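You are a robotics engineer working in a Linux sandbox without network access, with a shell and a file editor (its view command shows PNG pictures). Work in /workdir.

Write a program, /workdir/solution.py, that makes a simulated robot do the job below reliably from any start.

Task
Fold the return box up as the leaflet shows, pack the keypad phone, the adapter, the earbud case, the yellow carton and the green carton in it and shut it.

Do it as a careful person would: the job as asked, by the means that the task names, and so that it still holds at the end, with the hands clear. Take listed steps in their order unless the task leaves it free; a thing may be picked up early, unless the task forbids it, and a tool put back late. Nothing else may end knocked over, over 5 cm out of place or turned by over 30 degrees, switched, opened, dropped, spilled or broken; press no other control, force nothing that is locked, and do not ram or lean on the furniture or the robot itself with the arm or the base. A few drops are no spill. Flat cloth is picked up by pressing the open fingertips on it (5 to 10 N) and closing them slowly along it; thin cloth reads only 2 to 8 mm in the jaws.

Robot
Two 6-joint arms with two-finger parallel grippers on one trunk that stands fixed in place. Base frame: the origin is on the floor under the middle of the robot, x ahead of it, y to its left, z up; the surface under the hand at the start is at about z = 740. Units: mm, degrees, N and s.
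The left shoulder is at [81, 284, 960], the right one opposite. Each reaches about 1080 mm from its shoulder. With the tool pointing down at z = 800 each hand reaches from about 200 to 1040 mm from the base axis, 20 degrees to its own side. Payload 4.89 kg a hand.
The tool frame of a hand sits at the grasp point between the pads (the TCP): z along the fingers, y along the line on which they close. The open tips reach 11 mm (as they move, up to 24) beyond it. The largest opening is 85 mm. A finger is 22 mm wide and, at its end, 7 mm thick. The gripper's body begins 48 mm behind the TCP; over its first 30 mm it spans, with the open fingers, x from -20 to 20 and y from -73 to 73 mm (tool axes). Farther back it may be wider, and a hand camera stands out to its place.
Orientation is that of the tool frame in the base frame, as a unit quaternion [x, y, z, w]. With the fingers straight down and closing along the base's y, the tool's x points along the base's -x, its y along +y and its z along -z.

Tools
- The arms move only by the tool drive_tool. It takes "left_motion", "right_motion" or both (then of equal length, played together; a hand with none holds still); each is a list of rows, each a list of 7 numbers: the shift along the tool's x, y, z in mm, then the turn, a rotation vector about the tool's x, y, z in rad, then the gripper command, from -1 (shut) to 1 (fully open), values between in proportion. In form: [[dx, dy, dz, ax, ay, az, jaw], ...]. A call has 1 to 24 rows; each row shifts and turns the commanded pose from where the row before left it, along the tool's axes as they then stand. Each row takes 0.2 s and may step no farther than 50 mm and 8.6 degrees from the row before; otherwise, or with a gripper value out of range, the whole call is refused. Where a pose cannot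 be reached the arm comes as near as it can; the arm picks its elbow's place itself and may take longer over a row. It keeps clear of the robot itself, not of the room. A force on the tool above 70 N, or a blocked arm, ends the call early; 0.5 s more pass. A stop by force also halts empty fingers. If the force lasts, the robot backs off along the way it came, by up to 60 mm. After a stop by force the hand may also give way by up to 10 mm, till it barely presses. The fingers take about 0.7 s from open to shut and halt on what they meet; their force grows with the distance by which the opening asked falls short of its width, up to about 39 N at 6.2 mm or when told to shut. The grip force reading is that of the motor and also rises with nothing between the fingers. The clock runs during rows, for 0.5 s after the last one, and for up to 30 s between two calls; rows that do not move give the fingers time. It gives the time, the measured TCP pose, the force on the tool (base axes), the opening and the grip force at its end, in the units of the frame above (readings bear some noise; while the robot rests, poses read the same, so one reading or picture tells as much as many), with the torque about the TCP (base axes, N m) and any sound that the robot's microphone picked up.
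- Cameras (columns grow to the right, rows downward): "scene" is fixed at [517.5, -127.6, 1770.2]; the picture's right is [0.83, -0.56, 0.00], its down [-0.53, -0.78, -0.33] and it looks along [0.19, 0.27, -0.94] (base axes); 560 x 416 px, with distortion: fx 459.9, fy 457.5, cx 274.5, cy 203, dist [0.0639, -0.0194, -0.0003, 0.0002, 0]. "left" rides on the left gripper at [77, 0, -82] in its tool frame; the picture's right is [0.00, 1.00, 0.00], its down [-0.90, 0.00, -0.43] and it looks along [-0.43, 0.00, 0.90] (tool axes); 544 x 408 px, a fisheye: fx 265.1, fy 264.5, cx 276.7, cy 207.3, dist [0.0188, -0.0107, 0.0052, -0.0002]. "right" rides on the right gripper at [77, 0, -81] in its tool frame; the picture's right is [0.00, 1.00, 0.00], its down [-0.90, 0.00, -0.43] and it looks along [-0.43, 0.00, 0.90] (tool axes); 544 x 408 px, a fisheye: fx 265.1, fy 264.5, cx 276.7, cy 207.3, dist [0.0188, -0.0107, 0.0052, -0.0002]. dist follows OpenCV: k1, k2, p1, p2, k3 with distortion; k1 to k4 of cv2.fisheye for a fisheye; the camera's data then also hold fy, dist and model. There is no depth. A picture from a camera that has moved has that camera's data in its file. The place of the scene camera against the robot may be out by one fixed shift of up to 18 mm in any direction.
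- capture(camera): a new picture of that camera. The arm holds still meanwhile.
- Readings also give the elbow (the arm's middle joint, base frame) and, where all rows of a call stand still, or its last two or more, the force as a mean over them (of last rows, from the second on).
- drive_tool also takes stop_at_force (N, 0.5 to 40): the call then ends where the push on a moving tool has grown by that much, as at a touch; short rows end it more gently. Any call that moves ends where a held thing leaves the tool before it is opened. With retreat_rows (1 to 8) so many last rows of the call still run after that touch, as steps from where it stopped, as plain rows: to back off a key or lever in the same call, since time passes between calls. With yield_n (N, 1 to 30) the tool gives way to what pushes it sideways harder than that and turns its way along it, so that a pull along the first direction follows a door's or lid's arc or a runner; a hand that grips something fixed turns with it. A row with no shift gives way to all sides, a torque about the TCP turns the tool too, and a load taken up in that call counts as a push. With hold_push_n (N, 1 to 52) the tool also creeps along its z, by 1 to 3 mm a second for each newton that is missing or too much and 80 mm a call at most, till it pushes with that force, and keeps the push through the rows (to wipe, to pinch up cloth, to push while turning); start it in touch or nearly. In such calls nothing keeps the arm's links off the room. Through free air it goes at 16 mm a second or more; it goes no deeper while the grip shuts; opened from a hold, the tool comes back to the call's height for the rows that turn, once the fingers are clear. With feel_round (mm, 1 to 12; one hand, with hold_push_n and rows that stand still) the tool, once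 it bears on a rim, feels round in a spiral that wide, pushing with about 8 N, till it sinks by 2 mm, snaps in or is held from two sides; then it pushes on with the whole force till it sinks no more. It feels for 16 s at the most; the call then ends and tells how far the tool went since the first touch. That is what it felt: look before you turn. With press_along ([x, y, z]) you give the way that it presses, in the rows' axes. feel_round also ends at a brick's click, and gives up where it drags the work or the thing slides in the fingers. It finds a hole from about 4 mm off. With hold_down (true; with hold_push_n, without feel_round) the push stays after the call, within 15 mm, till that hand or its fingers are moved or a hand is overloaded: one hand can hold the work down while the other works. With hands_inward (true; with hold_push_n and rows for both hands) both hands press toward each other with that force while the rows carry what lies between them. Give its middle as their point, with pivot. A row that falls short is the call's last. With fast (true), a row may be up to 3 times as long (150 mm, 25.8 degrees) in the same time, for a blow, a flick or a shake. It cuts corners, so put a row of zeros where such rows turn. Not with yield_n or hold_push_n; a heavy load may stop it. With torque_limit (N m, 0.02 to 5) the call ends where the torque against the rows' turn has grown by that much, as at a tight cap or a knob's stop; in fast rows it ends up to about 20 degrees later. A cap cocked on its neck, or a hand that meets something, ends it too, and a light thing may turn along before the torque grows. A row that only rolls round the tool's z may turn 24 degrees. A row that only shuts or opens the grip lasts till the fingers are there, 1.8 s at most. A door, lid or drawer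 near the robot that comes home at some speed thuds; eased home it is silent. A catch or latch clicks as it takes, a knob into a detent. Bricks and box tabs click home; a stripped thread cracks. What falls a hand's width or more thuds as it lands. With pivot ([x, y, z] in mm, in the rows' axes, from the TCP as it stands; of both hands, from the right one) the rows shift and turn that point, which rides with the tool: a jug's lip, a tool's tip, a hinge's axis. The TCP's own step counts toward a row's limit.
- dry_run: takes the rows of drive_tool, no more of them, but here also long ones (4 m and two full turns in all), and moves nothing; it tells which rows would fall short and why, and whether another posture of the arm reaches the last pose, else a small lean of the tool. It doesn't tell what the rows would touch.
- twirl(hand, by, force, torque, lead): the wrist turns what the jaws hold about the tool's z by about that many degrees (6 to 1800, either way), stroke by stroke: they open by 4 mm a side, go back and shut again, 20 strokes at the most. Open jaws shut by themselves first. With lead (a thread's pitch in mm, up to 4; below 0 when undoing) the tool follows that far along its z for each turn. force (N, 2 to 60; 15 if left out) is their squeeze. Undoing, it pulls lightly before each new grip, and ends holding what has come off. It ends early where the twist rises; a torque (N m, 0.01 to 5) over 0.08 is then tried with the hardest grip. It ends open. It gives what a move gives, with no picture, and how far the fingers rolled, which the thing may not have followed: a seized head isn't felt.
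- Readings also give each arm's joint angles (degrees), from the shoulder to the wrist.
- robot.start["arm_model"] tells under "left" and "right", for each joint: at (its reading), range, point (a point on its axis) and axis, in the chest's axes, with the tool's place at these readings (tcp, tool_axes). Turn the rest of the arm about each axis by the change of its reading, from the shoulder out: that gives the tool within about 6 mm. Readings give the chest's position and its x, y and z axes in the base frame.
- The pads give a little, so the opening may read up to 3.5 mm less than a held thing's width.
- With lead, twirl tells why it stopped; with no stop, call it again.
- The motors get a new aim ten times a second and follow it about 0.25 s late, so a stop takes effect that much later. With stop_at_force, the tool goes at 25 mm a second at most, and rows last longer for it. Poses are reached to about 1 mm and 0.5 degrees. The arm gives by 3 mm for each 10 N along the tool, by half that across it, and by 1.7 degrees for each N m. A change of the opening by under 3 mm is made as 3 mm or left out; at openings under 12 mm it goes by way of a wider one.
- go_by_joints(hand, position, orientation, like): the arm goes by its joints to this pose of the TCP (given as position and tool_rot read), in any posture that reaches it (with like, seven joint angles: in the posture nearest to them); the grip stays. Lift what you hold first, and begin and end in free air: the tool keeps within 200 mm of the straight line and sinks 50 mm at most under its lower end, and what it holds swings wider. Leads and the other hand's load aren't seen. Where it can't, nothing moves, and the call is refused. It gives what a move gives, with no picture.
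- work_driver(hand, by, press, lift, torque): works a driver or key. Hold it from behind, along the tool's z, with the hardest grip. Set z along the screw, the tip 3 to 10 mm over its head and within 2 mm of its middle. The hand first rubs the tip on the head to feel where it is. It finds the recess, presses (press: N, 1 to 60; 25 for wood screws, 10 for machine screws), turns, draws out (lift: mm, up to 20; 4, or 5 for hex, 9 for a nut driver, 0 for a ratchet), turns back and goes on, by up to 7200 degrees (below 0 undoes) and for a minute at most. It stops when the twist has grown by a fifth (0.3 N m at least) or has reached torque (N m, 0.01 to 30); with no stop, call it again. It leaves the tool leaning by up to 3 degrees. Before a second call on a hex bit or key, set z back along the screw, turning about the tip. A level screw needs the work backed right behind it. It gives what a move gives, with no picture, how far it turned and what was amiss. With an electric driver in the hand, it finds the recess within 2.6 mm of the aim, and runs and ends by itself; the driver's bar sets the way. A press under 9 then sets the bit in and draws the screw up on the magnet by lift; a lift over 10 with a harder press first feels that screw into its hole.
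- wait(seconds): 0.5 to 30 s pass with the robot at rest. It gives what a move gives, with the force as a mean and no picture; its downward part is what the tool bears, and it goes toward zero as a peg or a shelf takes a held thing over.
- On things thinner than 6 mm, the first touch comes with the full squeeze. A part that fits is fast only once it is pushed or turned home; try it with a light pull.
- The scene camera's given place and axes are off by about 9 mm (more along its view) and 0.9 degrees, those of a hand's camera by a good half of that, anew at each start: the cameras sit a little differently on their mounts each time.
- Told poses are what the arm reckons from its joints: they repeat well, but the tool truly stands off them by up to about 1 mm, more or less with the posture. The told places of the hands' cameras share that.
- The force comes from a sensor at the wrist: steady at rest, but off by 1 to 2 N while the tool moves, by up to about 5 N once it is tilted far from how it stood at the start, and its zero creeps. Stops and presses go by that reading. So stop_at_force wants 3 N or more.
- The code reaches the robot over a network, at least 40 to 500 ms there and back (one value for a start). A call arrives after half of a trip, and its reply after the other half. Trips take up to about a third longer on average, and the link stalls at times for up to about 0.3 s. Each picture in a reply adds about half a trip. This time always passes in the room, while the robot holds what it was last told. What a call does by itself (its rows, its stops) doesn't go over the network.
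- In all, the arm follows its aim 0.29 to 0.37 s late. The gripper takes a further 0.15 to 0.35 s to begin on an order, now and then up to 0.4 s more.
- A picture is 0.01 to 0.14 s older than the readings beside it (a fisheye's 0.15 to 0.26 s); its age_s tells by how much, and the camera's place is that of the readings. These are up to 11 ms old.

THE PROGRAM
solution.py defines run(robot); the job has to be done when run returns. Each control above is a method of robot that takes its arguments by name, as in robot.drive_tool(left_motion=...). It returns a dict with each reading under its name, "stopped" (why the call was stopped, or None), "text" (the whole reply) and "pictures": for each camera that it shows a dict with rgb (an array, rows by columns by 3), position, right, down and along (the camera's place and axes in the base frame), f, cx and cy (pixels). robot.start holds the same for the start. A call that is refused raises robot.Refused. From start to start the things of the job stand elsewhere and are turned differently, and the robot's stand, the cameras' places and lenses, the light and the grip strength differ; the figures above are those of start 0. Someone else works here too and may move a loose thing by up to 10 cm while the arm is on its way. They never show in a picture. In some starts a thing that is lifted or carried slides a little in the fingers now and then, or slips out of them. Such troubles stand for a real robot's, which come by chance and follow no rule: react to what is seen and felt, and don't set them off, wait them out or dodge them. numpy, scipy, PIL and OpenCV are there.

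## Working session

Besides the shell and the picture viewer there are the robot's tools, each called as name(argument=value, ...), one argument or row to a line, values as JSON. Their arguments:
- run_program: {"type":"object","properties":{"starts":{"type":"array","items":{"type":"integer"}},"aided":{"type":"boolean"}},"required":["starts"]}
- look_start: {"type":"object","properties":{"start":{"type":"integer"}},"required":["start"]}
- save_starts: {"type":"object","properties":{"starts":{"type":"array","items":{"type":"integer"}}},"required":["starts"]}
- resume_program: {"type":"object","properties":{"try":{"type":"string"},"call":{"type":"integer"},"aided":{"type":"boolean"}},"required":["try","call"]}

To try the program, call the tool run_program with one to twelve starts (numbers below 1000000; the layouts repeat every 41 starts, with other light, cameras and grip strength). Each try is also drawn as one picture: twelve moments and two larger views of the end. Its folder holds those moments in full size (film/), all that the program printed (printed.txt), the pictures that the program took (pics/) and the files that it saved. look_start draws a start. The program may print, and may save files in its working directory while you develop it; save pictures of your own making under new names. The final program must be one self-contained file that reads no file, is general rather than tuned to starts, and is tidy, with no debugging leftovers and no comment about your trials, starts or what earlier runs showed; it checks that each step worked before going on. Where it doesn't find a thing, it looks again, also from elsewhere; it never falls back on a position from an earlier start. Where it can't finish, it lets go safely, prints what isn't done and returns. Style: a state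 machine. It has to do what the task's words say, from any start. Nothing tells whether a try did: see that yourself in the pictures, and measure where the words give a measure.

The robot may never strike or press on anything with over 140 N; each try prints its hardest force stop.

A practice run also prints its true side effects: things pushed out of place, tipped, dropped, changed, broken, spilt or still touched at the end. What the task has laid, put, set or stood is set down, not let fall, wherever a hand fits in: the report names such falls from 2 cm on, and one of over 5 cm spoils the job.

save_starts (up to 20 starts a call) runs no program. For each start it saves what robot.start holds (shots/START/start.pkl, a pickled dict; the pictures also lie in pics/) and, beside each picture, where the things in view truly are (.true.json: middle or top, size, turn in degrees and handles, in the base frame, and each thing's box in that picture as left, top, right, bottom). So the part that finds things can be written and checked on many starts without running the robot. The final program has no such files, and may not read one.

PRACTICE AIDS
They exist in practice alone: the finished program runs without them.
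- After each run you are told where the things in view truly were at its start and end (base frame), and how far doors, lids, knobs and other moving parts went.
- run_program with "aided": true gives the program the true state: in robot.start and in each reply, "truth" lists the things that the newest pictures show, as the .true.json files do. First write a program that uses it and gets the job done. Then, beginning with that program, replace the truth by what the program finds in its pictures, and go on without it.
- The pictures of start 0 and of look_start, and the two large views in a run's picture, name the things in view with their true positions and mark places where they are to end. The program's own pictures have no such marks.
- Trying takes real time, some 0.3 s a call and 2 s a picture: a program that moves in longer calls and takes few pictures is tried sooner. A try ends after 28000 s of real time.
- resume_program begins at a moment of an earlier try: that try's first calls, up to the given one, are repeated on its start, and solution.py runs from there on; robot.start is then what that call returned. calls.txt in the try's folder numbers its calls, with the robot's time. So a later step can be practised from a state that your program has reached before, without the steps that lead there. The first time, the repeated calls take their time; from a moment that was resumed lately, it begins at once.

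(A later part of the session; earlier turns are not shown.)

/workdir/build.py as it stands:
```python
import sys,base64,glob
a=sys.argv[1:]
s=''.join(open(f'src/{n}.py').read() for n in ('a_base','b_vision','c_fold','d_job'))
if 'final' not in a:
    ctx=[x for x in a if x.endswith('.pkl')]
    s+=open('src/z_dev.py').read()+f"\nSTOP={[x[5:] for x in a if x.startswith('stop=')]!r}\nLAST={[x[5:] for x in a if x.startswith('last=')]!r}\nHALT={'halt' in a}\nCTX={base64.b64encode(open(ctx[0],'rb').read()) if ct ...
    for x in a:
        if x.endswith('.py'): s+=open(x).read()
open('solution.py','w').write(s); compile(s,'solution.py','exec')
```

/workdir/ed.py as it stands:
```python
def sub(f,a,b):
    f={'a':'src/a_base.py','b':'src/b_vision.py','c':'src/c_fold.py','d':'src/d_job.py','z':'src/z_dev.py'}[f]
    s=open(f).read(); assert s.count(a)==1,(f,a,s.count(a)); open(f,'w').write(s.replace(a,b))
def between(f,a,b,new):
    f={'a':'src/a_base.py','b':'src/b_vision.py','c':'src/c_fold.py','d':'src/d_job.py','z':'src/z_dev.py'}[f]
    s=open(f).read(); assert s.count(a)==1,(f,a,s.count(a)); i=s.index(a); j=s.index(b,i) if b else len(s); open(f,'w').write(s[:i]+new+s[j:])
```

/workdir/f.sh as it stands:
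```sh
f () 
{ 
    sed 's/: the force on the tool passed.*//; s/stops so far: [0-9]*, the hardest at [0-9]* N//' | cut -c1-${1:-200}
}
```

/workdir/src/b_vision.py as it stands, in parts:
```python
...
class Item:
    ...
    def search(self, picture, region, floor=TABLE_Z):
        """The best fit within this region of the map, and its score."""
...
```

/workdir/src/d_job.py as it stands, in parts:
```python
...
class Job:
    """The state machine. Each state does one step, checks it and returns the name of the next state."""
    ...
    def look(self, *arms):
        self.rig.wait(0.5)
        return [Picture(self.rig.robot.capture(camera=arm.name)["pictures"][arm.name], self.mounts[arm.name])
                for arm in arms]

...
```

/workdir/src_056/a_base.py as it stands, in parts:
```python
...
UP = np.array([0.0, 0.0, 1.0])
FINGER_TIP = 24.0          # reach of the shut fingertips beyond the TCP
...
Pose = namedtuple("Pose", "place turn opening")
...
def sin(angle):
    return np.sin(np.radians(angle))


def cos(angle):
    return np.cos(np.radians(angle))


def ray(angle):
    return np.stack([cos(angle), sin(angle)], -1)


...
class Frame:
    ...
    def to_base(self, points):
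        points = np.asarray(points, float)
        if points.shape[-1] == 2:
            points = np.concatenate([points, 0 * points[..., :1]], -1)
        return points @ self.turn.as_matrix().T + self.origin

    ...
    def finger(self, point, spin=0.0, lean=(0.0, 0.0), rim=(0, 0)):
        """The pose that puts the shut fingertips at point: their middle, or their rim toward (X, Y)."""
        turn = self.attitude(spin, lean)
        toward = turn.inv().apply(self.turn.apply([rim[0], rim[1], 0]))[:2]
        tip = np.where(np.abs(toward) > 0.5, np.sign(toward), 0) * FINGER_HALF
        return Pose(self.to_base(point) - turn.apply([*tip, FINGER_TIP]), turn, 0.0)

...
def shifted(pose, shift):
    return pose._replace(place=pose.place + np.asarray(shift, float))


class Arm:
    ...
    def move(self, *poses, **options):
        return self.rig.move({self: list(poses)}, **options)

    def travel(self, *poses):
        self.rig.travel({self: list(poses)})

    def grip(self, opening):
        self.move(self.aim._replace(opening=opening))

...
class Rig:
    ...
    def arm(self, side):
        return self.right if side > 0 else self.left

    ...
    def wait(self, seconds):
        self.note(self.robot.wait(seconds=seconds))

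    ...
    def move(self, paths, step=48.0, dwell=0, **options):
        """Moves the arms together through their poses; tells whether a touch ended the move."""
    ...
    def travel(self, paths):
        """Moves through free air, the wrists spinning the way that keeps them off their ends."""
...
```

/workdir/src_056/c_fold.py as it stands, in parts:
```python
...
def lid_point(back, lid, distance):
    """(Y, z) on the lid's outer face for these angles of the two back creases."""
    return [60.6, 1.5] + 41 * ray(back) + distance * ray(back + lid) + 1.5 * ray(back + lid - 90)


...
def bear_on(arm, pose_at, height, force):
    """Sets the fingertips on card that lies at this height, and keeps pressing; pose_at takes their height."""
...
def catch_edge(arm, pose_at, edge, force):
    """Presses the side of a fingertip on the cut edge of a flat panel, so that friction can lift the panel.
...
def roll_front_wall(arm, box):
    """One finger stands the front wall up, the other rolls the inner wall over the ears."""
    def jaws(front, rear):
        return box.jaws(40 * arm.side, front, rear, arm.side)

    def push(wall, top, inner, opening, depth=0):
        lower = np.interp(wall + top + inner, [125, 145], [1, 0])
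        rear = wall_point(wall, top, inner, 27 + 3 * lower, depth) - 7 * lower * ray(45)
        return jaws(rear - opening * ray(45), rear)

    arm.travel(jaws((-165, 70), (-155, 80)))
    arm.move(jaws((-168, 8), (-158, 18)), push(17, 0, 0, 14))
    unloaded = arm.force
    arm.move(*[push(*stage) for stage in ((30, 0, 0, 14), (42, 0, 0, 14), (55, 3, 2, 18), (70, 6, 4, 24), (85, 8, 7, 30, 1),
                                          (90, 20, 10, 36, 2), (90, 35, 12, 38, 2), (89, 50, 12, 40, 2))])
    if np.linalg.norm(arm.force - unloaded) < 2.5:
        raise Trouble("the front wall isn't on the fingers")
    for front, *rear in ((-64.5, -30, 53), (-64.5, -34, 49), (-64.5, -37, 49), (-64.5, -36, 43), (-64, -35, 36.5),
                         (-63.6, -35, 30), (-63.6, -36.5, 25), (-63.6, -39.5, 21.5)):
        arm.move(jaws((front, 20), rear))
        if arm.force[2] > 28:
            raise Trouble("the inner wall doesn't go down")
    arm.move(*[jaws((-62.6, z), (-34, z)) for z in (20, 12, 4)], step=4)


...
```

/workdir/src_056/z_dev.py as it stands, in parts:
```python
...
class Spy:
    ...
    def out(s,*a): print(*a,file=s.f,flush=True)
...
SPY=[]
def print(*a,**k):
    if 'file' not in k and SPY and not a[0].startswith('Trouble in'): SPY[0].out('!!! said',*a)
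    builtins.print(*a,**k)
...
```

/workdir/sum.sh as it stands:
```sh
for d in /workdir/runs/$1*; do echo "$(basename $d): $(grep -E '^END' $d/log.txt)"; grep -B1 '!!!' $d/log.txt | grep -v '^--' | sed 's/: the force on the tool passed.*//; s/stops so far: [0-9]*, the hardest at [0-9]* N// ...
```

```bash
cd /workdir && ./sum.sh 057 10; . ./f.sh; grep -B22 -A75 "doesn't go down" runs/057_start46/log.txt | f 150 | grep -v 'look\|withdraw' | head -90
```

```text
057_start43: END 780.9 BW=87 FW=90 IW=97 L=93 LBE=89 LF=87 LFE=91 LLW=98 LS=89 RBE=90 RFE=91 RLW=90 RS=89 WT=82
37 [60] carry  l[-205.3 163.2 54.3] F[-0.1 0.7 0.3] w0 stopped in row 1 (left hand): the held thing left the tool 
!!! the green carton slipped out of the fingers
416 [781] withdraw  r[380.2 -83.6 239.6] F[0.7 1.2 0.5] w0  LLW=98
!!! said The box is folded, packed and shut.
057_start46: END 813.6 BW=86 FW=90 IW=97 L=93 LBE=90 LF=86 LFE=91 LLW=99 LS=89 RBE=90 RFE=91 RLW=90 RS=89 WT=82
228 [384] roll_front_wall  r[40.1 -51.5 62.9] F[4.4 -3.2 33.8] w30 g10  IW=46 LS=85 RFE=104 RS=84 WT=54
!!! the inner wall doesn't go down
486 [814] withdraw  r[383.4 -98.4 240.8] F[-0.2 -0.3 0.5] w0   box[2.8 0.8]-0.2
!!! said The box is folded, packed and shut.
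057_start47: END 749.1 BW=87 FW=90 IW=96 L=93 LBE=89 LF=86 LFE=90 LLW=98 LS=91 RBE=90 RFE=90 RLW=90 RS=89 WT=82
59 [96] grip  l[-258.6 218.9 24.1] F[-0.1 0.8 0.5] w0   box[-0.6 1.9]-0.3
!!! the green carton isn't squarely in the fingers
66 [109] look left13  box[-0.6 1.9]-0.3
!!! the green carton isn't where it was
413 [749] withdraw  r[379.2 -146.2 239.8] F[-1.4 0.2 1.4] w0  LLW=98 box[-1.3 1.8]0.3
!!! said The box is folded, packed and shut.
057_start53: END 873.5 BW=86 FW=90 IW=97 L=93 LBE=89 LF=86 LFE=90 LLW=100 LS=89 RBE=90 RFE=90 RLW=90 RS=89 WT=82
365 [724] carry  r[225.3 68.5 75.8] F[0.3 0.3 -0.4] w0 stopped in row 6 (right hand): the held thing left the tool 
!!! the yellow carton slipped out of the fingers
444 [874] withdraw  r[379.8 -66.4 239.3] F[0.1 -0.2 0.0] w0  
!!! said The box is folded, packed and shut.
206 [348] crease_ear  r[101.4 -86.2 87.4] F[-0.0 -0.4 0.3] w0  RFE=83 RS=82
207 [351] watch_box  r[80.0 9.4 203.9] F[-0.0 -0.7 0.2] w0  
=== front_wall after call 208 [351] box [650.4 0.9 740.0 -89.7]
210 [353] watch_box  r[79.4 9.9 204.6] F[-0.3 -0.6 0.4] w0  
213 [357] catch_edge  r[135.8 -136.2 93.8] F[-0.1 -0.1 1.0] w0  
214 [358] catch_edge  r[134.9 -135.4 46.2] F[-0.0 -0.1 0.9] w0  
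215 [360] feel_table  r[134.8 -135.9 19.9] F[-0.4 -0.3 1.0] w0  
216 [362] catch_edge  r[130.0 -135.6 23.2] F[0.1 -0.1 0.8] w0  
217 [363] catch_edge  r[127.5 -135.8 22.8] F[12.1 -0.7 1.3] w0  
218 [368] lift_front_wall  r[141.3 -108.1 125.3] F[-0.5 -0.9 0.6] w0  FW=37
219 [370] roll_front_wall  r[40.4 -176.4 92.0] F[1.1 0.5 0.0] w14  
220 [371] roll_front_wall  r[40.8 -162.1 29.5] F[0.7 -0.8 -0.2] w14  
221 [374] roll_front_wall  r[40.2 -63.2 63.5] F[1.9 -4.9 5.4] w40  FW=94 IW=13 LFE=124 LS=80 RFE=129 WT=39
222 [375] roll_front_wall  r[40.0 -61.9 54.1] F[2.1 -2.8 5.3] w49  FW=96 LS=78 RFE=136 RS=80 WT=50
223 [377] roll_front_wall  r[40.1 -63.1 54.1] F[0.8 0.9 7.8] w43 g4  FW=93 LFE=112 RFE=106 WT=58
224 [378] roll_front_wall  r[40.0 -66.1 52.9] F[1.9 -0.4 7.1] w41 g3  IW=10 LFE=110
225 [380] roll_front_wall  r[40.1 -64.3 55.1] F[1.2 -1.5 13.0] w38 g5  IW=14 LS=80 RS=82 WT=61
226 [381] roll_front_wall  r[40.2 -61.3 58.2] F[2.0 -5.1 18.2] w34 g4  IW=25 LS=82
227 [382] roll_front_wall  r[40.1 -54.5 61.4] F[4.3 -1.6 27.7] w32 g7  IW=33 WT=59
228 [384] roll_front_wall  r[40.1 -51.5 62.9] F[4.4 -3.2 33.8] w30 g10  IW=46 LS=85 RFE=104 RS=84 WT=54
!!! the inner wall doesn't go down
229 [384] let_go  FW=91 IW=53 LFE=108 LS=87
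230 [386] lift  r[40.5 -53.4 89.4] F[-0.2 -1.3 0.9] w27 stopped in row 1 (right hand): the held thing left the tool; the commanded pose is now the mea
233 [392] lift  l[-54.2 10.1 86.0] F[0.3 0.6 -0.7] w0  
=== regroup after call 235 [395] box [650.5 0.9 740.0 -89.7]
236 [398] overviews  l[-249.0 -28.9 339.5] F[0.1 -0.0 0.1] w0 r[251.2 -31.2 339.3] F[0.1 -0.6 0.6] w0  
240 [400] overviews  l[-269.1 110.8 309.6] F[-0.7 2.3 -0.4] w0 r[271.7 107.6 310.2] F[0.2 -0.3 0.7] w0  
=== clear after call 244 [404] box [650.5 2.1 740.0 -90.4]
    key[399  70   0]17 ada[-213  241    0]90 ear[-296  -23    0]-3 yel[292 272   0]-71 gre[-301   71    0]33
=== front_wall after call 244 [404] box [650.5 2.1 740.0 -90.4]
245 [408] watch_box  r[79.8 11.2 203.4] F[0.3 -0.9 0.9] w0  
249 [415] hold_for  r[79.3 11.6 203.8] F[0.2 -0.7 0.6] w0  
250 [418] bear_on  l[-54.4 9.8 113.7] F[-0.2 0.4 -0.7] w0  
251 [419] bear_on  l[-54.2 9.2 49.0] F[0.4 0.2 -0.1] w0  
252 [421] bear_on  l[-54.2 9.4 26.5] F[0.1 0.5 1.5] w0 stopped in row 
253 [423] hold_down  l[-54.6 9.5 24.9] F[-3.5 -10.5 39.4] w0  
254 [425] watch_box  r[80.8 9.5 204.0] F[-0.6 -0.5 0.7] w0  
257 [429] catch_edge  r[134.8 -136.0 92.9] F[-0.2 -0.0 0.9] w0  
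258 [430] catch_edge  r[134.2 -136.0 45.8] F[-0.2 -0.4 1.2] w0  
259 [432] feel_table  r[134.3 -136.7 19.7] F[0.3 -0.2 0.8] w0  
260 [433] catch_edge  r[129.7 -136.5 23.1] F[0.2 -0.5 0.3] w0  
261 [434] catch_edge  r[123.1 -136.9 22.9] F[0.4 -0.3 0.8] w0  
262 [435] catch_edge  r[120.8 -136.3 23.1] F[0.1 -0.5 0.6] w0  
263 [436] catch_edge  r[119.3 -136.0 22.7] F[-0.2 -0.6 0.7] w0  
264 [437] catch_edge  r[117.1 -136.2 23.3] F[0.3 -0.1 0.8] w0  
265 [438] catch_edge  r[114.7 -136.3 22.6] F[0.3 -0.2 0.5] w0  
266 [439] lift_front_wall  r[141.5 -137.2 93.6] F[0.0 -0.5 0.5] w0  
267 [441] roll_front_wall  r[39.8 -177.1 92.4] F[1.5 -0.4 -0.2] w14  
268 [442] roll_front_wall  r[40.0 -162.5 29.7] F[1.3 -0.6 -0.1] w14  
269 [445] roll_front_wall  r[40.5 -62.9 62.4] F[1.0 -3.5 3.2] w41  FW=89 IW=28 LFE=89 RFE=90 WT=38
270 [446] roll_front_wall  r[40.6 -61.3 52.3] F[1.4 -0.5 2.8] w48  IW=32 RFE=92 WT=45
271 [448] roll_front_wall  r[40.2 -63.7 51.6] F[1.0 0.3 3.8] w43  FW=84 IW=37 RFE=89 WT=52
272 [449] roll_front_wall  r[40.2 -67.0 51.4] F[1.2 1.0 4.3] w40  FW=80 IW=39 WT=54
273 [451] roll_front_wall  r[40.2 -64.2 50.5] F[1.5 0.7 4.7] w37  IW=44 WT=60
274 [453] roll_front_wall  r[40.1 -60.9 50.3] F[2.3 1.2 5.4] w34  FW=83 IW=47 WT=67
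275 [454] roll_front_wall  r[40.4 -56.4 49.1] F[1.3 2.0 6.0] w29 g3  FW=86 IW=51 RS=87 WT=75
276 [456] roll_front_wall  r[40.3 -53.5 48.1] F[-1.4 1.6 3.6] w27 stopped in row 2 (right hand): the held thing left the tool; the commanded pose is n
277 [457] roll_front_wall  r[39.7 -51.8 46.7] F[-0.3 3.0 1.1] w25 g4 stopped in row 1 (right hand): the held thing left the tool; the commanded pose i
278 [459] roll_front_wall  r[39.8 -47.9 28.2] F[-1.9 3.0 2.9] w29  FW=88 WT=97
279 [461] pinch_front_wall  r[39.6 -49.8 27.5] F[-1.3 7.6 0.9] w25 g8  IW=61
280 [463] pinch_front_wall  r[39.6 -53.0 28.4] F[-2.4 5.2 0.3] w19 g6  IW=88 WT=79
281 [465] pinch_front_wall  r[40.1 -56.9 28.0] F[0.1 -0.6 0.9] w14 stopped in row 4 (right hand): the held thing left the tool; the commanded pose is 
282 [467] pinch_front_wall  r[40.0 -57.0 27.9] F[0.4 3.1 0.7] w9 g39  WT=78
283 [468] pinch_front_wall  r[39.9 -56.7 27.9] F[-0.3 -0.4 0.4] w30  IW=100
284 [469] pinch_front_wall  r[40.0 -57.6 93.1] F[-0.2 -0.9 0.3] w30  
285 [471] seat_tabs  r[55.1 -51.7 93.9] F[-0.1 -0.7 0.6] w0  
286 [471] seat_tabs  r[54.9 -53.1 80.0] F[0.0 -0.5 0.8] w0  
287 [473] seat_tabs  r[55.1 -52.4 69.2] F[0.2 0.1 0.5] w0 heard: click, click | stopped in row IW=97 WT=82
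288 [474] seat_tabs  r[55.4 -52.8 94.2] F[0.0 -0.4 0.6] w0  
289 [477] watch_box  r[80.5 10.0 204.9] F[0.0 -0.3 0.1] w0  
=== flap after call 290 [477] box [652.4 1.4 740.0 -90.5]
292 [479] lift  l[-53.5 8.0 86.3] F[0.1 0.4 -0.3] w0  
293 [481] hold_for  r[80.2 55.6 223.3] F[0.1 -0.9 -0.2] w0  
294 [483] bear_on  l[-20.9 160.1 114.3] F[0.5 -0.1 -0.3] w0  
295 [484] bear_on  l[-21.0 160.4 48.8] F[0.1 0.4 0.0] w0  
296 [486] bear_on  l[-21.0 160.4 26.7] F[0.3 0.8 1.3] w0 stopped in row 
297 [488] hold_down  l[-21.4 160.5 24.8] F[-3.3 -11.2 39.3] w0  
298 [490] watch_box  r[79.8 53.5 223.1] F[0.3 -0.4 0.6] w0  
301 [493] catch_edge  r[78.4 258.7 96.4] F[-0.2 -0.3 0.3] w0  
302 [494] catch_edge  r[77.9 260.1 47.9] F[0.2 -0.3 0.6] w0  
303 [496] feel_table  r[77.6 260.5 25.9] F[0.4 -1.3 1.4] w0 stopped in row 
304 [497] catch_edge  r[77.8 255.2 25.9] F[-0.1 1.5 2.9] w0  
```

```bash
cd /workdir && . ./f.sh; for s in 43 47 53; do echo $s; grep -E 'lift_front|roll_front' runs/057_start$s/log.txt | f 130 | head -11; done; grep -E 'crease_ear|crease_side' runs/057_start46/log.txt | f 130 | tail -22
```

```text
43
189 [355] lift_front_wall  r[141.5 -109.0 124.9] F[0.1 -0.3 0.2] w0  FW=36
190 [358] roll_front_wall  r[40.3 -176.7 92.2] F[-0.8 -0.8 0.9] w14  
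191 [359] roll_front_wall  r[40.8 -162.3 30.0] F[-1.0 -0.8 0.8] w14  
192 [361] roll_front_wall  r[39.9 -62.9 64.3] F[0.2 -4.5 5.8] w39  FW=93 IW=13 LFE=114 RFE=114 WT=39
193 [363] roll_front_wall  r[40.0 -62.5 54.5] F[-0.1 -3.9 5.7] w49  LFE=109 RFE=109 WT=51
194 [365] roll_front_wall  r[39.8 -63.2 53.7] F[-0.3 1.5 7.9] w44 g4  FW=89 LFE=97 RFE=96 WT=60
195 [367] roll_front_wall  r[39.9 -65.8 53.2] F[0.0 1.1 7.1] w41 g4  FW=85 IW=11 LFE=91 RFE=91 WT=66
196 [368] roll_front_wall  r[40.0 -63.6 52.1] F[0.0 0.1 7.0] w37  FW=83 LS=86 RS=86 WT=79
197 [370] roll_front_wall  r[39.7 -60.0 50.9] F[1.0 -0.0 5.9] w34  FW=85 LS=89 RS=89 WT=93
198 [372] roll_front_wall  r[39.8 -56.7 52.3] F[1.1 -0.9 10.8] w32  IW=15 LFE=89 RFE=89 WT=95
199 [374] roll_front_wall  r[39.9 -52.9 51.9] F[0.8 -2.1 3.6] w30 g4 stopped in row 2 (right hand): the held thing left the tool; 
47
193 [354] lift_front_wall  r[140.9 -109.7 125.5] F[-1.0 0.1 0.7] w0  FW=34
194 [355] roll_front_wall  r[39.6 -177.7 92.3] F[-1.3 -1.1 0.6] w14  
195 [357] roll_front_wall  r[40.0 -162.1 29.6] F[-1.7 -1.9 1.0] w14  
196 [359] roll_front_wall  r[40.4 -62.5 63.2] F[-0.9 -6.1 6.1] w40  FW=94 IW=13 LFE=121 LS=81 RFE=121 WT=39
197 [361] roll_front_wall  r[40.3 -62.2 54.2] F[-0.3 -4.0 6.6] w49  LFE=115 RFE=117 WT=50
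198 [362] roll_front_wall  r[40.1 -62.7 54.4] F[-0.8 0.4 9.4] w44 g4  FW=92 IW=11 LFE=100 RFE=100 WT=56
199 [364] roll_front_wall  r[40.2 -65.8 53.2] F[-1.4 -1.2 8.5] w41 g4  WT=58
200 [365] roll_front_wall  r[40.2 -62.6 52.9] F[-1.6 -0.1 9.1] w38 g4  FW=90 LS=84 RS=84 WT=70
201 [367] roll_front_wall  r[39.9 -59.8 51.5] F[-1.8 0.1 7.7] w34  LFE=94 LS=89 RFE=90 RS=89 WT=88
202 [368] roll_front_wall  r[40.1 -55.9 52.0] F[-1.0 -2.6 8.7] w31  LS=91 WT=98
203 [370] roll_front_wall  r[39.9 -52.2 52.2] F[-1.5 1.7 12.0] w28  IW=19 LFE=92
53
201 [397] lift_front_wall  r[141.2 -109.2 124.8] F[-0.1 0.2 -0.4] w0  FW=33
202 [400] roll_front_wall  r[40.5 -176.6 92.7] F[1.8 0.9 0.9] w14  
203 [401] roll_front_wall  r[40.3 -162.6 29.5] F[1.3 0.8 0.5] w14  
204 [404] roll_front_wall  r[40.4 -63.0 63.6] F[1.9 -1.6 7.5] w39  FW=93 IW=13 LFE=118 RFE=116 WT=39
205 [406] roll_front_wall  r[40.2 -61.5 54.4] F[1.9 -1.0 6.8] w49  LS=81 RFE=120 WT=51
206 [408] roll_front_wall  r[40.0 -63.1 54.0] F[0.8 1.8 8.3] w44 g3  LFE=101 RFE=102 WT=58
207 [409] roll_front_wall  r[40.2 -66.0 52.5] F[1.1 1.7 7.2] w42 g3  IW=10 RFE=100
208 [411] roll_front_wall  r[39.9 -64.1 54.0] F[3.0 -2.0 11.8] w38 g4  IW=12 LS=83 WT=64
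209 [413] roll_front_wall  r[40.2 -61.3 55.8] F[3.2 -4.6 15.0] w34 g3  IW=27
210 [415] roll_front_wall  r[40.0 -54.4 57.5] F[2.2 0.0 19.6] w33 g5  FW=91 IW=43 LFE=99 WT=60
211 [417] roll_front_wall  r[39.7 -52.8 48.8] F[0.2 1.8 5.5] w28  IW=41 LFE=93 LS=89 RFE=93 RS=89 WT=89
155 [253] crease_side  LBE=-77 LFE=-77 LS=160 box[2.1 0.7]0.1
156 [258] crease_side  l[-155.8 -0.8 76.8] F[0.3 -0.1 0.0] w0  LBE=-38 LFE=-38 LS=90 box[2.1 0.7]0.1
163 [268] crease_ear  l[-163.7 56.8 84.0] F[0.4 0.0 0.4] w0   box[2.0 -1.1]0.1
164 [270] crease_ear  l[-108.6 93.7 29.8] F[-0.6 0.9 0.1] w0  LBE=41 box[2.0 -1.1]0.1
165 [273] crease_ear  l[-89.1 45.0 31.6] F[-0.2 0.9 0.4] w0  LBE=135 LS=86 box[2.0 -1.1]0.1
166 [276] crease_ear  l[-95.6 32.4 30.0] F[0.7 0.0 0.2] w0  LBE=157 box[2.0 -1.1]0.1
167 [278] crease_ear  l[-101.4 85.8 87.3] F[-0.2 0.4 -0.1] w0  LBE=87 LS=82 box[2.0 -1.1]0.1
174 [288] crease_ear  l[-163.0 -57.0 84.7] F[0.5 0.0 0.5] w0   box[2.2 -1.1]0.1
175 [291] crease_ear  l[-108.8 -93.1 29.2] F[-0.7 -0.2 0.2] w0  LFE=46 LS=86 box[2.2 -1.1]0.1
176 [294] crease_ear  l[-89.9 -44.1 31.7] F[0.1 -0.6 0.7] w0  LFE=141 box[2.2 -0.1]0.1
177 [296] crease_ear  l[-96.1 -31.4 29.9] F[0.5 0.2 0.3] w0  LFE=161 box[2.2 -0.1]0.1
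178 [298] crease_ear  l[-101.4 -85.4 86.7] F[0.1 0.2 -0.3] w0  LFE=86 LS=82 box[2.2 -0.1]0.1
191 [318] crease_ear  r[163.4 55.8 84.4] F[-0.2 -0.4 0.9] w0  
192 [321] crease_ear  r[109.8 93.2 29.9] F[1.3 0.2 0.1] w0  RBE=44
193 [324] crease_ear  r[89.4 44.5 31.6] F[-0.3 0.5 0.8] w0  RBE=135 RS=87
194 [327] crease_ear  r[96.4 31.5 30.0] F[-0.7 0.1 1.0] w0  RBE=156
195 [329] crease_ear  r[102.2 85.5 87.1] F[-0.1 -0.3 0.1] w0  RBE=86 RS=83
202 [338] crease_ear  r[163.8 -55.9 84.9] F[-0.5 -0.1 0.8] w0  
203 [341] crease_ear  r[108.9 -93.6 30.4] F[0.8 -1.1 -0.2] w0  RFE=47 RS=86
204 [344] crease_ear  r[89.9 -44.7 31.9] F[-0.1 -1.2 1.0] w0  RFE=136
205 [346] crease_ear  r[96.0 -32.7 30.1] F[-0.5 -0.7 1.0] w0  RFE=156
206 [348] crease_ear  r[101.4 -86.2 87.4] F[-0.0 -0.4 0.3] w0  RFE=83 RS=82
```

```bash
cd /workdir && cat > rs.py <<'E'
import re,glob,sys
for d in sorted(glob.glob('runs/0[4-9]*/log.txt'))+sorted(glob.glob('runs/1*/log.txt')):
    if d[5:8]<sys.argv[1]: continue
    st={};rows=[];pre=None
    for l in open(d):
        if 'roll_front_wall' in l and pre is None: pre=dict(st)
        for k,v in re.findall(r' ([A-Z]+)=(-?\d+)',l): st[k]=int(v)
        if 'roll_front_wall' in l:
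            rows.append((float(re.search(r'F\[\S+ \S+ (\S+)\]',l)[1]),dict(st)))
        elif rows and 'let_go' not in l: break
    if len(rows)>3 and pre: print(d[5:-8],'pre',*[f'{k}={pre.get(k)}' for k in('LS','RS','LFE','RFE')],'| maxFW',max(r[1]['FW'] for r in rows),'ears',max(r[1]['LFE'] for r in rows),max(r[1]['RFE'] for r in rows),'Fz',max(r[0] for r in rows))
E
python rs.py 040
```

```text
041_start0 pre LS=87 RS=88 LFE=-39 RFE=-41 | maxFW 90 ears -39 -41 Fz 8.9
042_start0 pre LS=85 RS=72 LFE=84 RFE=64 | maxFW 100 ears 139 139 Fz 41.6
043_start0 pre LS=83 RS=83 LFE=86 RFE=83 | maxFW 93 ears 118 119 Fz 9.2
048_start1 pre LS=83 RS=82 LFE=86 RFE=82 | maxFW 94 ears 122 121 Fz 9.1
049_start13 pre LS=83 RS=83 LFE=84 RFE=85 | maxFW 93 ears 119 119 Fz 10.6
049_start19 pre LS=83 RS=83 LFE=85 RFE=84 | maxFW 93 ears 120 120 Fz 13.8
049_start2 pre LS=83 RS=82 LFE=85 RFE=83 | maxFW 94 ears 121 121 Fz 11.1
049_start32 pre LS=82 RS=82 LFE=85 RFE=84 | maxFW 94 ears 120 121 Fz 20.0
049_start44 pre LS=82 RS=82 LFE=83 RFE=83 | maxFW 94 ears 120 123 Fz 9.7
049_start5 pre LS=82 RS=83 LFE=84 RFE=85 | maxFW 94 ears 120 122 Fz 15.0Traceback (most recent call last):
  File "/workdir/rs.py", line 11, in <module>
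    if len(rows)>3 and pre: print(d[5:-8],'pre',*[f'{k}={pre.get(k)}' for k in('LS','RS','LFE','RFE')],'| maxFW',max(r[1]['FW'] for r in rows),'ears',max(r[1]['LFE'] for r in rows),max(r[1]['RFE'] for r in rows),'Fz',max(r[0] for r in rows))
                                                                                                                                                      ~~~^^^^^^^^^^^^^^^^^^^^^^^^^^^
  File "/workdir/rs.py", line 11, in <genexpr>
    if len(rows)>3 and pre: print(d[5:-8],'pre',*[f'{k}={pre.get(k)}' for k in('LS','RS','LFE','RFE')],'| maxFW',max(r[1]['FW'] for r in rows),'ears',max(r[1]['LFE'] for r in rows),max(r[1]['RFE'] for r in rows),'Fz',max(r[0] for r in rows))
                                                                                                                                                          ~~~~^^^^^^^
KeyError: 'LFE'
```

```bash
cd /workdir && sed -i "s/r\[1\]\['LFE'\]/r[1].get('LFE',0)/; s/r\[1\]\['RFE'\]/r[1].get('RFE',0)/; s/r\[1\]\['FW'\]/r[1].get('FW',0)/" rs.py && python rs.py 049 | tail -n +7
```

```text
050_start44 pre LS=None RS=None LFE=None RFE=None | maxFW 93 ears 118 119 Fz 10.1
051_start44 pre LS=None RS=None LFE=None RFE=None | maxFW 94 ears 118 120 Fz 12.3
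052_start44 pre LS=None RS=None LFE=None RFE=None | maxFW 93 ears 115 118 Fz 11.4
053_start12 pre LS=83 RS=83 LFE=83 RFE=84 | maxFW 93 ears 118 122 Fz 11.8
053_start30 pre LS=83 RS=83 LFE=86 RFE=84 | maxFW 93 ears 119 119 Fz 10.4
053_start31 pre LS=83 RS=82 LFE=84 RFE=83 | maxFW 93 ears 119 118 Fz 9.8
053_start43 pre LS=83 RS=82 LFE=84 RFE=83 | maxFW 93 ears 117 114 Fz 11.5
053_start54 pre LS=82 RS=83 LFE=84 RFE=83 | maxFW 93 ears 117 120 Fz 10.7
053_start60 pre LS=83 RS=82 LFE=85 RFE=85 | maxFW 94 ears 121 126 Fz 12.4
053_start64 pre LS=82 RS=82 LFE=84 RFE=84 | maxFW 94 ears 121 126 Fz 10.3
053_start73 pre LS=83 RS=83 LFE=84 RFE=85 | maxFW 93 ears 119 122 Fz 20.5
054_start48 pre LS=83 RS=83 LFE=85 RFE=85 | maxFW 93 ears 120 123 Fz 11.5
054_start58 pre LS=82 RS=83 LFE=85 RFE=83 | maxFW 94 ears 119 124 Fz 19.2
054_start60 pre LS=83 RS=83 LFE=88 RFE=85 | maxFW 93 ears 121 122 Fz 10.5
057_start43 pre LS=83 RS=83 LFE=85 RFE=84 | maxFW 93 ears 114 114 Fz 10.9
057_start46 pre LS=82 RS=82 LFE=86 RFE=83 | maxFW 96 ears 124 136 Fz 33.8
057_start47 pre LS=83 RS=82 LFE=83 RFE=84 | maxFW 94 ears 121 121 Fz 12.2
057_start53 pre LS=83 RS=83 LFE=84 RFE=85 | maxFW 93 ears 118 120 Fz 19.6
```

```bash
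cd /workdir && ls runs/057_start46/ctx_* runs/057_start53/ctx_* | tr '\n' ' '; grep '===' runs/057_start53/log.txt | grep -E 'front_wall|flap|wings|back|pack' | head -5; python - <<'E'
from ed import *
sub('c','''(90, 20, 10, 36, 2), (90, 35, 12, 38, 2), (89, 50, 12, 40, 2))])''','''(88, 20, 10, 36, 2), (86, 35, 12, 38, 2), (84, 50, 12, 40, 2))])''')
sub('c','''((-64.5, -30, 53), (-64.5, -34, 49), (-64.5, -37, 49), (-64.5, -36, 43), (-64, -35, 36.5),''','''((-67, -34, 53), (-67, -38, 50), (-67, -40, 48), (-66, -38, 43), (-64.5, -36, 36.5),''')
E
python build.py runs/057_start46/ctx_208.pkl halt last=front_wall
```

```text
runs/057_start46/ctx_0.pkl runs/057_start46/ctx_103.pkl runs/057_start46/ctx_108.pkl runs/057_start46/ctx_158.pkl runs/057_start46/ctx_208.pkl runs/057_start46/ctx_235.pkl runs/057_start46/ctx_244.pkl runs/057_start46/ctx_29.pkl runs/057_start46/ctx_290.pkl runs/057_start46/ctx_309.pkl runs/057_start46/ctx_347.pkl runs/057_start46/ctx_371.pkl runs/057_start46/ctx_387.pkl runs/057_start46/ctx_40.pkl runs/057_start46/ctx_403.pkl runs/057_start46/ctx_418.pkl runs/057_start46/ctx_434.pkl runs/057_start46/ctx_450.pkl runs/057_start46/ctx_452.pkl runs/057_start46/ctx_51.pkl runs/057_start46/ctx_62.pkl runs/057_start46/ctx_67.pkl runs/057_start46/ctx_80.pkl runs/057_start46/ctx_91.pkl runs/057_start53/ctx_0.pkl runs/057_start53/ctx_141.pkl runs/057_start53/ctx_191.pkl runs/057_start53/ctx_225.pkl runs/057_start53/ctx_244.pkl runs/057_start53/ctx_282.pkl runs/057_start53/ctx_29.pkl runs/057_start53/ctx_306.pkl runs/057_start53/ctx_322.pkl runs/057_start53/ctx_338.pkl runs/057_start53/ctx_353.pkl runs/057_start53/ctx_369.pkl runs/057_start53/ctx_374.pkl runs/057_start53/ctx_392.pkl runs/057_start53/ctx_40.pkl runs/057_start53/ctx_408.pkl runs/057_start53/ctx_410.pkl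 runs/057_start53/ctx_51.pkl runs/057_start53/ctx_61.pkl runs/057_start53/ctx_66.pkl runs/057_start53/ctx_78.pkl runs/057_start53/ctx_87.pkl runs/057_start53/ctx_92.pkl === front_wall after call 191 [377] box [623.8 -1.4 740.0 -90.1]
=== flap after call 225 [442] box [624.6 -1.4 740.0 -90.5]
=== wings after call 244 [481] box [624.8 -1.6 740.0 -90.3]
=== back_wall after call 282 [565] box [627.2 -0.6 740.0 -90.6]
=== pack after call 306 [616] box [630.0 -0.9 740.0 -90.6]
```

resume_program(
  try="runs/057_start46",
  call=208,
  aided=true,
)

```text
start 46: the program ran to its end; ended at 406 s after 35 calls; force stops 0; side effects: return box is still touched; picture: runs/058_start46/film.png
truly, at the start (base frame, mm): return box middle [723.0, -88.0, 741.0], turned 73.0 degrees; keypad phone middle [717.0, -400.0, 748.0], turned 104.0 degrees; return box inside top [722.0, -88.0, 743.0], turned 73.0 degrees; adapter middle [849.0, 154.0, 749.0], turned -2.0 degrees; earbud case middle [697.0, 159.0, 749.0], turned -93.0 degrees; yellow carton middle [919.0, -292.0, 749.0], turned 19.0 degrees; green carton middle [721.0, 300.0, 748.0], turned -57.0 degrees; return box left side middle [681.0, -224.0, 741.0], turned to 0.0 degrees (shut 90.0, open 0.0); return box left front ear middle [761.0, -248.0, 741.0], turned to 0.0 degrees (shut 90.0, open 0.0); return box left back ear middle [604.0, -200.0, 741.0], turned to 0.0 degrees (shut 90.0, open 0.0); return box right back ear middle [688.0, 71.0, 741.0], turned to 0.0 degrees (shut 90.0, open 0.0); return box right lid wing middle [609.0, 85.0, 741.0], turned to 0.0 degrees (shut 90.0, open 0.0); return box left lid wing middle [532.0, -168.0, 741.0], turned to 0.0 degrees (shut 90.0, open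 0.0); return box right side middle [765.0, 47.0, 741.0], turned to 0.0 degrees (shut 90.0, open 0.0); return box front wall middle [801.0, -112.0, 741.0], turned to -0.0 degrees (shut 90.0, open 0.0); return box right front ear middle [844.0, 23.0, 741.0], turned to -0.0 degrees (shut 90.0, open 0.0)
truly, at the end (base frame, mm): return box middle [651.0, 0.0, 741.0], turned -90.0 degrees; keypad phone middle [717.0, -400.0, 748.0], turned 104.0 degrees; return box inside top [652.0, 0.0, 743.0], turned -90.0 degrees; adapter middle [891.0, 212.0, 749.0], turned -2.0 degrees; earbud case middle [627.0, 296.0, 749.0], turned -95.0 degrees; yellow carton middle [919.0, -292.0, 749.0], turned 19.0 degrees; green carton middle [721.0, 300.0, 748.0], turned -57.0 degrees; return box left back ear middle [710.0, 98.0, 762.0], turned to 86.6 degrees (shut 90.0, open 0.0); return box left side middle [651.0, 122.0, 762.0], turned to 88.9 degrees (shut 90.0, open 0.0); return box left front ear middle [594.0, 97.0, 762.0], turned to 89.5 degrees (shut 90.0, open 0.0); return box inner wall middle [597.0, 0.0, 764.0], turned to 98.2 degrees (shut 90.0, open 0.0); return box wall top middle [593.0, 0.0, 783.0], turned to 80.7 degrees (shut 90.0, open 0.0); return box front wall middle [590.0, 0.0, 762.0], turned to 89.3 degrees (shut 90.0, open 0.0); return box back wall middle [732.0, 0.0, 741.0], turned to 0.2 degrees (shut 90.0, open 0.0); return box lid middle [808.0, -1.0, 742.0], turned to -0.1 degrees (shut 90.0, open 0.0); return box right back ear middle [709.0, -99.0, 762.0], turned to 86.0 degrees (shut 90.0, open 0.0)
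truly, parts that move: return box left side turns from 90 (shut) to 0 (open) degrees: 0 at the start, 0 to 160.4 on the way, 88.9 at the end; return box left front ear turns from 90 (shut) to 0 (open) degrees: 0 at the start, -77.2 to 161.2 on the way, 89.5 at the end; return box left back ear turns from 90 (shut) to 0 (open) degrees: 0 at the start, -77.2 to 157.1 on the way, 86.6 at the end; return box right back ear turns from 90 (shut) to 0 (open) degrees: 0 at the start, -77.8 to 156.3 on the way, 86 at the end; return box right lid wing turns from 90 (shut) to 0 (open) degrees: 0 at the start, 0 to 0 on the way, 0 at the end; return box left lid wing turns from 90 (shut) to 0 (open) degrees: 0 at the start, 0 to 0.1 on the way, 0.1 at the end; return box right side turns from 90 (shut) to 0 (open) degrees: 0 at the start, 0 to 160.5 on the way, 88.9 at the end; return box front wall turns from 90 (shut) to 0 (open) degrees: -0 at the start, -0 to 93.8 on the way, 89.3 at the end
```

```bash
cd /workdir && . ./f.sh; grep -E 'lift_front|roll_front|pinch|seat' runs/058_start46/log.txt | f 130; python build.py runs/057_start53/ctx_191.pkl halt last=front_wall
```

```text
217 [368] lift_front_wall  r[141.0 -108.6 125.0] F[-0.4 -0.8 0.3] w0  FW=36
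218 [370] roll_front_wall  r[40.2 -176.8 91.7] F[0.6 0.3 -0.1] w14  
219 [371] roll_front_wall  r[40.4 -162.1 29.8] F[1.2 -0.4 0.0] w14  
220 [373] roll_front_wall  r[40.1 -68.0 66.4] F[2.6 -4.7 5.7] w40  FW=94 IW=13 LFE=122 RFE=123 WT=31
221 [375] roll_front_wall  r[40.3 -64.0 55.2] F[1.2 -0.2 7.6] w47 g4  LFE=109 LS=80 RFE=112 WT=50
222 [376] roll_front_wall  r[40.1 -66.8 54.7] F[1.2 0.5 7.6] w43 g4  FW=92 IW=11 LFE=101 RFE=102 WT=53
223 [378] roll_front_wall  r[40.0 -68.0 54.0] F[0.3 1.4 8.7] w40 g4  WT=56
224 [380] roll_front_wall  r[40.0 -66.1 55.7] F[3.1 -2.8 13.1] w38 g4  IW=14 LS=82 WT=59
225 [381] roll_front_wall  r[40.0 -62.5 57.2] F[3.3 -6.7 17.2] w34 g4  IW=34 WT=56
226 [382] roll_front_wall  r[40.0 -55.0 59.0] F[3.4 -2.8 23.0] w32 g7  IW=57 LFE=98 RFE=99 WT=48
227 [383] roll_front_wall  r[39.6 -52.4 51.4] F[-1.5 -1.4 3.1] w28 g5 stopped in row 2 (right hand): the held thing left the tool;
228 [385] roll_front_wall  r[39.9 -52.3 47.3] F[-0.3 0.8 7.1] w24  FW=88 IW=70 LFE=91 RFE=91 WT=75
229 [387] roll_front_wall  r[40.0 -48.3 27.6] F[-1.7 0.3 2.9] w30  IW=65 LFE=89 LS=89 RFE=89 RS=89 WT=87
230 [388] pinch_front_wall  r[39.5 -51.4 27.5] F[-2.2 1.3 2.3] w22 g8  IW=76
231 [390] pinch_front_wall  r[39.3 -52.7 27.9] F[-3.6 3.5 1.9] w20 g12  IW=86 WT=80
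232 [391] pinch_front_wall  r[39.8 -54.8 28.2] F[-1.8 5.9 0.5] w15 g10  IW=99 WT=73
233 [393] pinch_front_wall  r[39.7 -57.7 28.2] F[-1.7 2.8 1.8] w10 g35  FW=90 IW=110 WT=70
234 [394] pinch_front_wall  r[39.7 -58.0 27.9] F[-0.1 -0.4 0.8] w30  IW=107 WT=72
235 [395] pinch_front_wall  r[39.8 -58.1 92.5] F[-0.4 -0.1 0.2] w30  
236 [397] seat_tabs  r[54.4 -52.0 93.6] F[-0.7 -0.5 0.5] w0  
237 [398] seat_tabs  r[55.2 -51.9 79.3] F[-0.2 -0.4 0.7] w0  
238 [399] seat_tabs  r[54.8 -51.9 70.1] F[-0.3 -0.5 0.5] w0 stopped in row IW=100 WT=78
239 [401] seat_tabs  r[55.4 -51.8 68.1] F[1.1 -1.3 12.3] w0 heard: click, click IW=98 WT=81
240 [402] seat_tabs  r[55.4 -52.0 93.4] F[-0.3 -0.8 -0.1] w0  
```

resume_program(
  try="runs/057_start53",
  call=191,
  aided=true,
)

```text
start 53: the program ran to its end; ended at 467 s after 44 calls; force stops 0; side effects: none; picture: runs/059_start53/film.png
truly, at the start (base frame, mm): return box middle [696.0, 146.0, 741.0], turned 154.0 degrees; keypad phone middle [694.0, -218.0, 748.0], turned -92.0 degrees; return box inside top [695.0, 145.0, 743.0], turned 154.0 degrees; adapter middle [789.0, 344.0, 749.0], turned -168.0 degrees; earbud case middle [854.0, 448.0, 749.0], turned 166.0 degrees; yellow carton middle [800.0, -149.0, 749.0], turned -127.0 degrees; green carton middle [676.0, 423.0, 748.0], turned -140.0 degrees; return box lid flap middle [594.0, -59.0, 741.0], turned to 0.0 degrees (shut 90.0, open 0.0); return box lid middle [626.0, 5.0, 741.0], turned to 0.0 degrees (shut 90.0, open 0.0); return box right lid wing middle [507.0, 61.0, 741.0], turned to 0.0 degrees (shut 90.0, open 0.0); return box back wall middle [660.0, 73.0, 741.0], turned to -0.0 degrees (shut 90.0, open 0.0); return box left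 lid wing middle [743.0, -55.0, 741.0], turned to 0.0 degrees (shut 90.0, open 0.0); return box right back ear middle [533.0, 137.0, 741.0], turned to 0.0 degrees (shut 90.0, open 0.0); return box left back ear middle [787.0, 11.0, 741.0], turned to 0.0 degrees (shut 90.0, open 0.0); return box right side middle [568.0, 209.0, 741.0], turned to 0.0 degrees (shut 90.0, open 0.0); return box right front ear middle [605.0, 283.0, 741.0], turned to 0.0 degrees (shut 90.0, open 0.0)
truly, at the end (base frame, mm): return box middle [624.0, 0.0, 741.0], turned -90.0 degrees; keypad phone middle [700.0, -292.0, 748.0], turned -92.0 degrees; return box inside top [626.0, 0.0, 743.0], turned -90.0 degrees; adapter middle [789.0, 344.0, 749.0], turned -168.0 degrees; earbud case middle [854.0, 448.0, 749.0], turned 166.0 degrees; yellow carton middle [819.0, -258.0, 749.0], turned -127.0 degrees; green carton middle [676.0, 423.0, 748.0], turned -140.0 degrees; return box right side middle [625.0, -122.0, 762.0], turned to 90.3 degrees (shut 90.0, open 0.0); return box right back ear middle [683.0, -98.0, 762.0], turned to 88.1 degrees (shut 90.0, open 0.0); return box wall top middle [567.0, -1.0, 783.0], turned to 81.1 degrees (shut 90.0, open 0.0); return box right front ear middle [567.0, -96.0, 762.0], turned to 89.5 degrees (shut 90.0, open 0.0); return box inner wall middle [571.0, -1.0, 764.0], turned to 97.8 degrees (shut 90.0, open 0.0); return box front wall middle [563.0, -1.0, 762.0], turned to 89.4 degrees (shut 90.0, open 0.0); return box back wall middle [706.0, 0.0, 742.0], turned to 0.0 degrees (shut 90.0, open 0.0); return box right lid wing middle [785.0, -132.0, 742.0], turned to 0.0 degrees (shut 90.0, open 0.0); return box left back ear middle [682.0, 98.0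, 762.0], turned to 86.3 degrees (shut 90.0, open 0.0)
truly, parts that move: return box lid flap turns from 90 (shut) to 0 (open) degrees: 0 at the start, 0 to 0 on the way, -0 at the end; return box lid turns from 90 (shut) to 0 (open) degrees: 0 at the start, -0.1 to 0.3 on the way, -0.1 at the end; return box right lid wing turns from 90 (shut) to 0 (open) degrees: 0 at the start, 0 to 0 on the way, 0 at the end; return box back wall turns from 90 (shut) to 0 (open) degrees: -0 at the start, -0 to 0.2 on the way, 0 at the end; return box left lid wing turns from 90 (shut) to 0 (open) degrees: 0 at the start, 0 to 0.1 on the way, 0 at the end; return box right back ear turns from 90 (shut) to 0 (open) degrees: 0 at the start, -77.7 to 158.6 on the way, 88.1 at the end; return box left back ear turns from 90 (shut) to 0 (open) degrees: 0 at the start, -77.6 to 155.8 on the way, 86.3 at the end; return box right side turns from 90 (shut) to 0 (open) degrees: 0 at the start, 0 to 160.5 on the way, 90.3 at the end
```

```bash
cd /workdir && . ./f.sh; grep -E 'lift_front|roll_front|pinch|seat' runs/059_start53/log.txt | f 130
```

```text
200 [397] lift_front_wall  r[141.7 -109.9 125.9] F[-0.1 0.2 -0.5] w0  FW=30
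201 [399] roll_front_wall  r[40.5 -177.5 93.2] F[1.4 1.1 0.4] w14  
202 [401] roll_front_wall  r[40.7 -162.0 30.0] F[1.5 0.9 0.7] w14  
203 [403] roll_front_wall  r[40.4 -68.0 67.0] F[2.3 -3.5 6.3] w40  FW=93 IW=13 LFE=118 RFE=116 WT=29
204 [405] roll_front_wall  r[40.4 -64.9 55.4] F[1.2 0.3 8.7] w48 g3  LFE=109 RFE=110 WT=47
205 [407] roll_front_wall  r[40.6 -67.5 54.5] F[1.0 0.9 9.5] w43 g4  IW=11 LFE=103 RFE=104 WT=50
206 [409] roll_front_wall  r[40.7 -68.6 53.8] F[1.8 1.1 9.6] w41 g4  LFE=99 RFE=100 WT=53
207 [410] roll_front_wall  r[40.3 -66.4 54.4] F[3.4 -4.6 12.6] w37  LFE=102 RFE=102 WT=62
208 [413] roll_front_wall  r[40.2 -61.6 56.5] F[4.4 -4.5 17.1] w35 g4  IW=26
209 [415] roll_front_wall  r[40.4 -53.6 58.3] F[2.5 2.3 21.9] w34 g7  FW=91 IW=36 LFE=100 LS=85 RFE=100 RS=85
210 [417] roll_front_wall  r[40.2 -52.7 48.8] F[0.5 1.8 4.7] w29  IW=30 LFE=90 LS=90 RFE=90 RS=90 WT=96
211 [419] roll_front_wall  r[40.1 -50.2 48.7] F[0.1 4.8 7.1] w25 g3  IW=36 WT=98
212 [422] roll_front_wall  r[40.4 -46.6 30.8] F[0.1 1.0 6.5] w28  IW=52
213 [424] pinch_front_wall  r[40.2 -49.0 30.3] F[-1.1 1.8 4.1] w24 g6  FW=88 IW=60
214 [427] pinch_front_wall  r[40.5 -50.5 30.4] F[1.0 6.6 2.2] w22 g14  IW=71 WT=90
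215 [428] pinch_front_wall  r[40.3 -51.6 30.5] F[-2.0 8.7 1.3] w20 g20  IW=80 WT=84
216 [431] pinch_front_wall  r[40.6 -54.6 30.8] F[-1.4 7.0 2.2] w13 g18  IW=103 WT=71
217 [433] pinch_front_wall  r[40.5 -55.9 30.4] F[-2.9 -3.6 0.2] w9 g26  FW=90 IW=109
219 [438] pinch_front_wall  l[-74.3 -46.0 100.8] F[1.2 0.4 0.2] w34   box[-1.0 3.6]0.1
220 [440] pinch_front_wall  l[-74.4 -48.9 30.0] F[0.3 0.5 0.4] w30   box[-1.0 3.6]0.1
221 [442] pinch_front_wall  l[-73.9 -53.3 30.4] F[0.2 0.4 0.5] w20   box[-0.0 3.6]0.1
222 [444] pinch_front_wall  l[-74.6 -56.0 30.2] F[1.0 3.9 0.0] w9 g26  
223 [446] pinch_front_wall  l[-74.5 -57.8 30.3] F[1.1 4.2 0.5] w9 g25 r[41.2 -56.4 30.6] F[-0.7 -3.1 0.0] w10 g26   box[-1.0 0.6]1
224 [448] pinch_front_wall  l[-74.5 -57.7 30.3] F[0.7 1.2 0.4] w30 r[41.9 -57.1 30.7] F[-0.1 0.1 -0.3] w30  IW=103 WT=76
225 [450] pinch_front_wall  l[-74.6 -58.4 95.6] F[1.0 0.4 -0.6] w30 r[42.1 -56.9 96.0] F[0.3 0.2 -0.7] w30  
229 [458] seat_tabs  r[55.0 -52.4 94.1] F[0.1 0.4 -0.5] w0  
230 [459] seat_tabs  r[55.0 -52.2 80.1] F[0.4 -0.1 -0.4] w0  
231 [460] seat_tabs  r[55.0 -52.1 68.5] F[-0.1 -0.8 1.0] w0 heard: click, click | stopped in row IW=98 WT=81
232 [462] seat_tabs  r[55.1 -52.5 94.2] F[-0.0 0.6 -0.7] w0  
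```

```bash
cd /workdir && cp -r src src_059 && grep '===' runs/057_start47/log.txt | grep -E 'flap|wings|back' ; cat > x6.py <<'E'

def lid_place(back, lid):
    return np.array([0, *([60.6, 1.5] + 41 * ray(back))]), Rotation.from_rotvec([back + lid, 0, 0], degrees=True)

def hold_front_wall(arm, box):
    bear_on(arm, lambda z: box.finger((50 * arm.side, -52, z), 0, (0, -42), (0, 1)), 50, 25)

def raise_lid(arm, box):
    def pose_at(y, z, lean=-10):
        return box.finger((20 * arm.side, y, z), 0, (22 * arm.side, lean), (arm.side, -1))
    def at_edge(back, lid, flap, drop):
        y, z = lid_point(back, lid, 111) + 33.4 * ray(back + lid + flap)
        return pose_at(y, floor + z - drop, np.interp(back, [0, 25], [-10, 0]))
    reach, floor, felt = catch_edge(arm, pose_at, 246, 7)
    arm.move(pose_at(reach, floor + 2), pose_at(reach - .3, floor + 6), pose_at(reach - .8, floor + 12))
    for st in ((1, 10, 15, 1), (6, 16, 15, 1), (14, 20, 12, 1), (25, 25, 10, 3), (40, 30, 8, 10), (55, 35, 0, 25)):
        arm.move(at_edge(*st))
    for back, lid, d in ((70, 30, 100), (85, 30, 90), (90, 42, 85), (90, 52, 85)):
        arm.move(pose_at(*lid_point(back, lid, d), 0))
    arm.move(arm.aim, dwell=5)
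    arm.move(*[pose_at(*lid_point(back, lid, d), 0) for back, lid, d in ((80, 35, 90), (60, 30, 115), (45, 20, 135), (35, 10, 135))])
    arm.move(shifted(arm.aim, UP * 80))

def wing_pose(arm, box, angle, opening, back_off=0, rest=(42, 18)):
    origin, slope = lid_place(*rest)
    fold = slope * Rotation.from_rotvec([0, -angle * arm.side, 0], degrees=True)
    behind = np.array([arm.side * sin(55), cos(55), 0])
    camera = np.array([arm.side * cos(55), -sin(55), 0])
    turn = box.turn * fold * Rotation.from_matrix(np.column_stack([camera, np.cross(-behind, camera), -behind]))
    tips = origin + slope.apply([117.1 * arm.side, 0, 0]) + fold.apply([20 * arm.side, 74, 0] + back_off * behind)
    return Pose(box.to_base(tips) - turn.apply(UP * FINGER_TIP), turn, opening)

def fold_wing(arm, box):
    P = lambda *a: wing_pose(arm, box, *a)
    arm.travel(shifted(P(0, 50, 60), UP * 60), P(0, 50, 60))
    arm.move(P(0, 50))
    arm.grip(0)
    for rng in ((10, 20, 30, 40), (50, 60, 70, 80, 90), (100, 110, 120), (130,), (140,), (148,), (155,)):
        arm.move(*[P(a, 0) for a in rng]); SPY[0].out('     torque', np.array(arm.rig.reading[arm.name + '_torque']) * 100)
    arm.rig.wait(10)
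    arm.move(*[P(a, 0) for a in range(145, 84, -10)]); SPY[0].out('     torque', np.array(arm.rig.reading[arm.name + '_torque']) * 100)
    arm.grip(20)
    arm.move(P(85, 20, 60))

def flap(self):
    self.hold_front_wall()
    raise_lid(self.right, self.box)
    self.look(self.right)
    fold_wing(self.right, self.box)
    self.look(self.right)
    self.rig.wait(10)
    raise SystemExit
Job.flap = flap
E
N=$(grep '=== flap' runs/057_start47/log.txt | awk '{print $5}'); echo $N; python build.py runs/057_start47/ctx_$N.pkl halt x6.py
```

```text
=== flap after call 217 [391] box [701.3 -1.2 740.0 -90.6]
=== wings after call 236 [424] box [700.6 -0.1 740.0 -90.8]
=== back_wall after call 274 [501] box [703.0 -1.2 740.0 -90.7]
217
```

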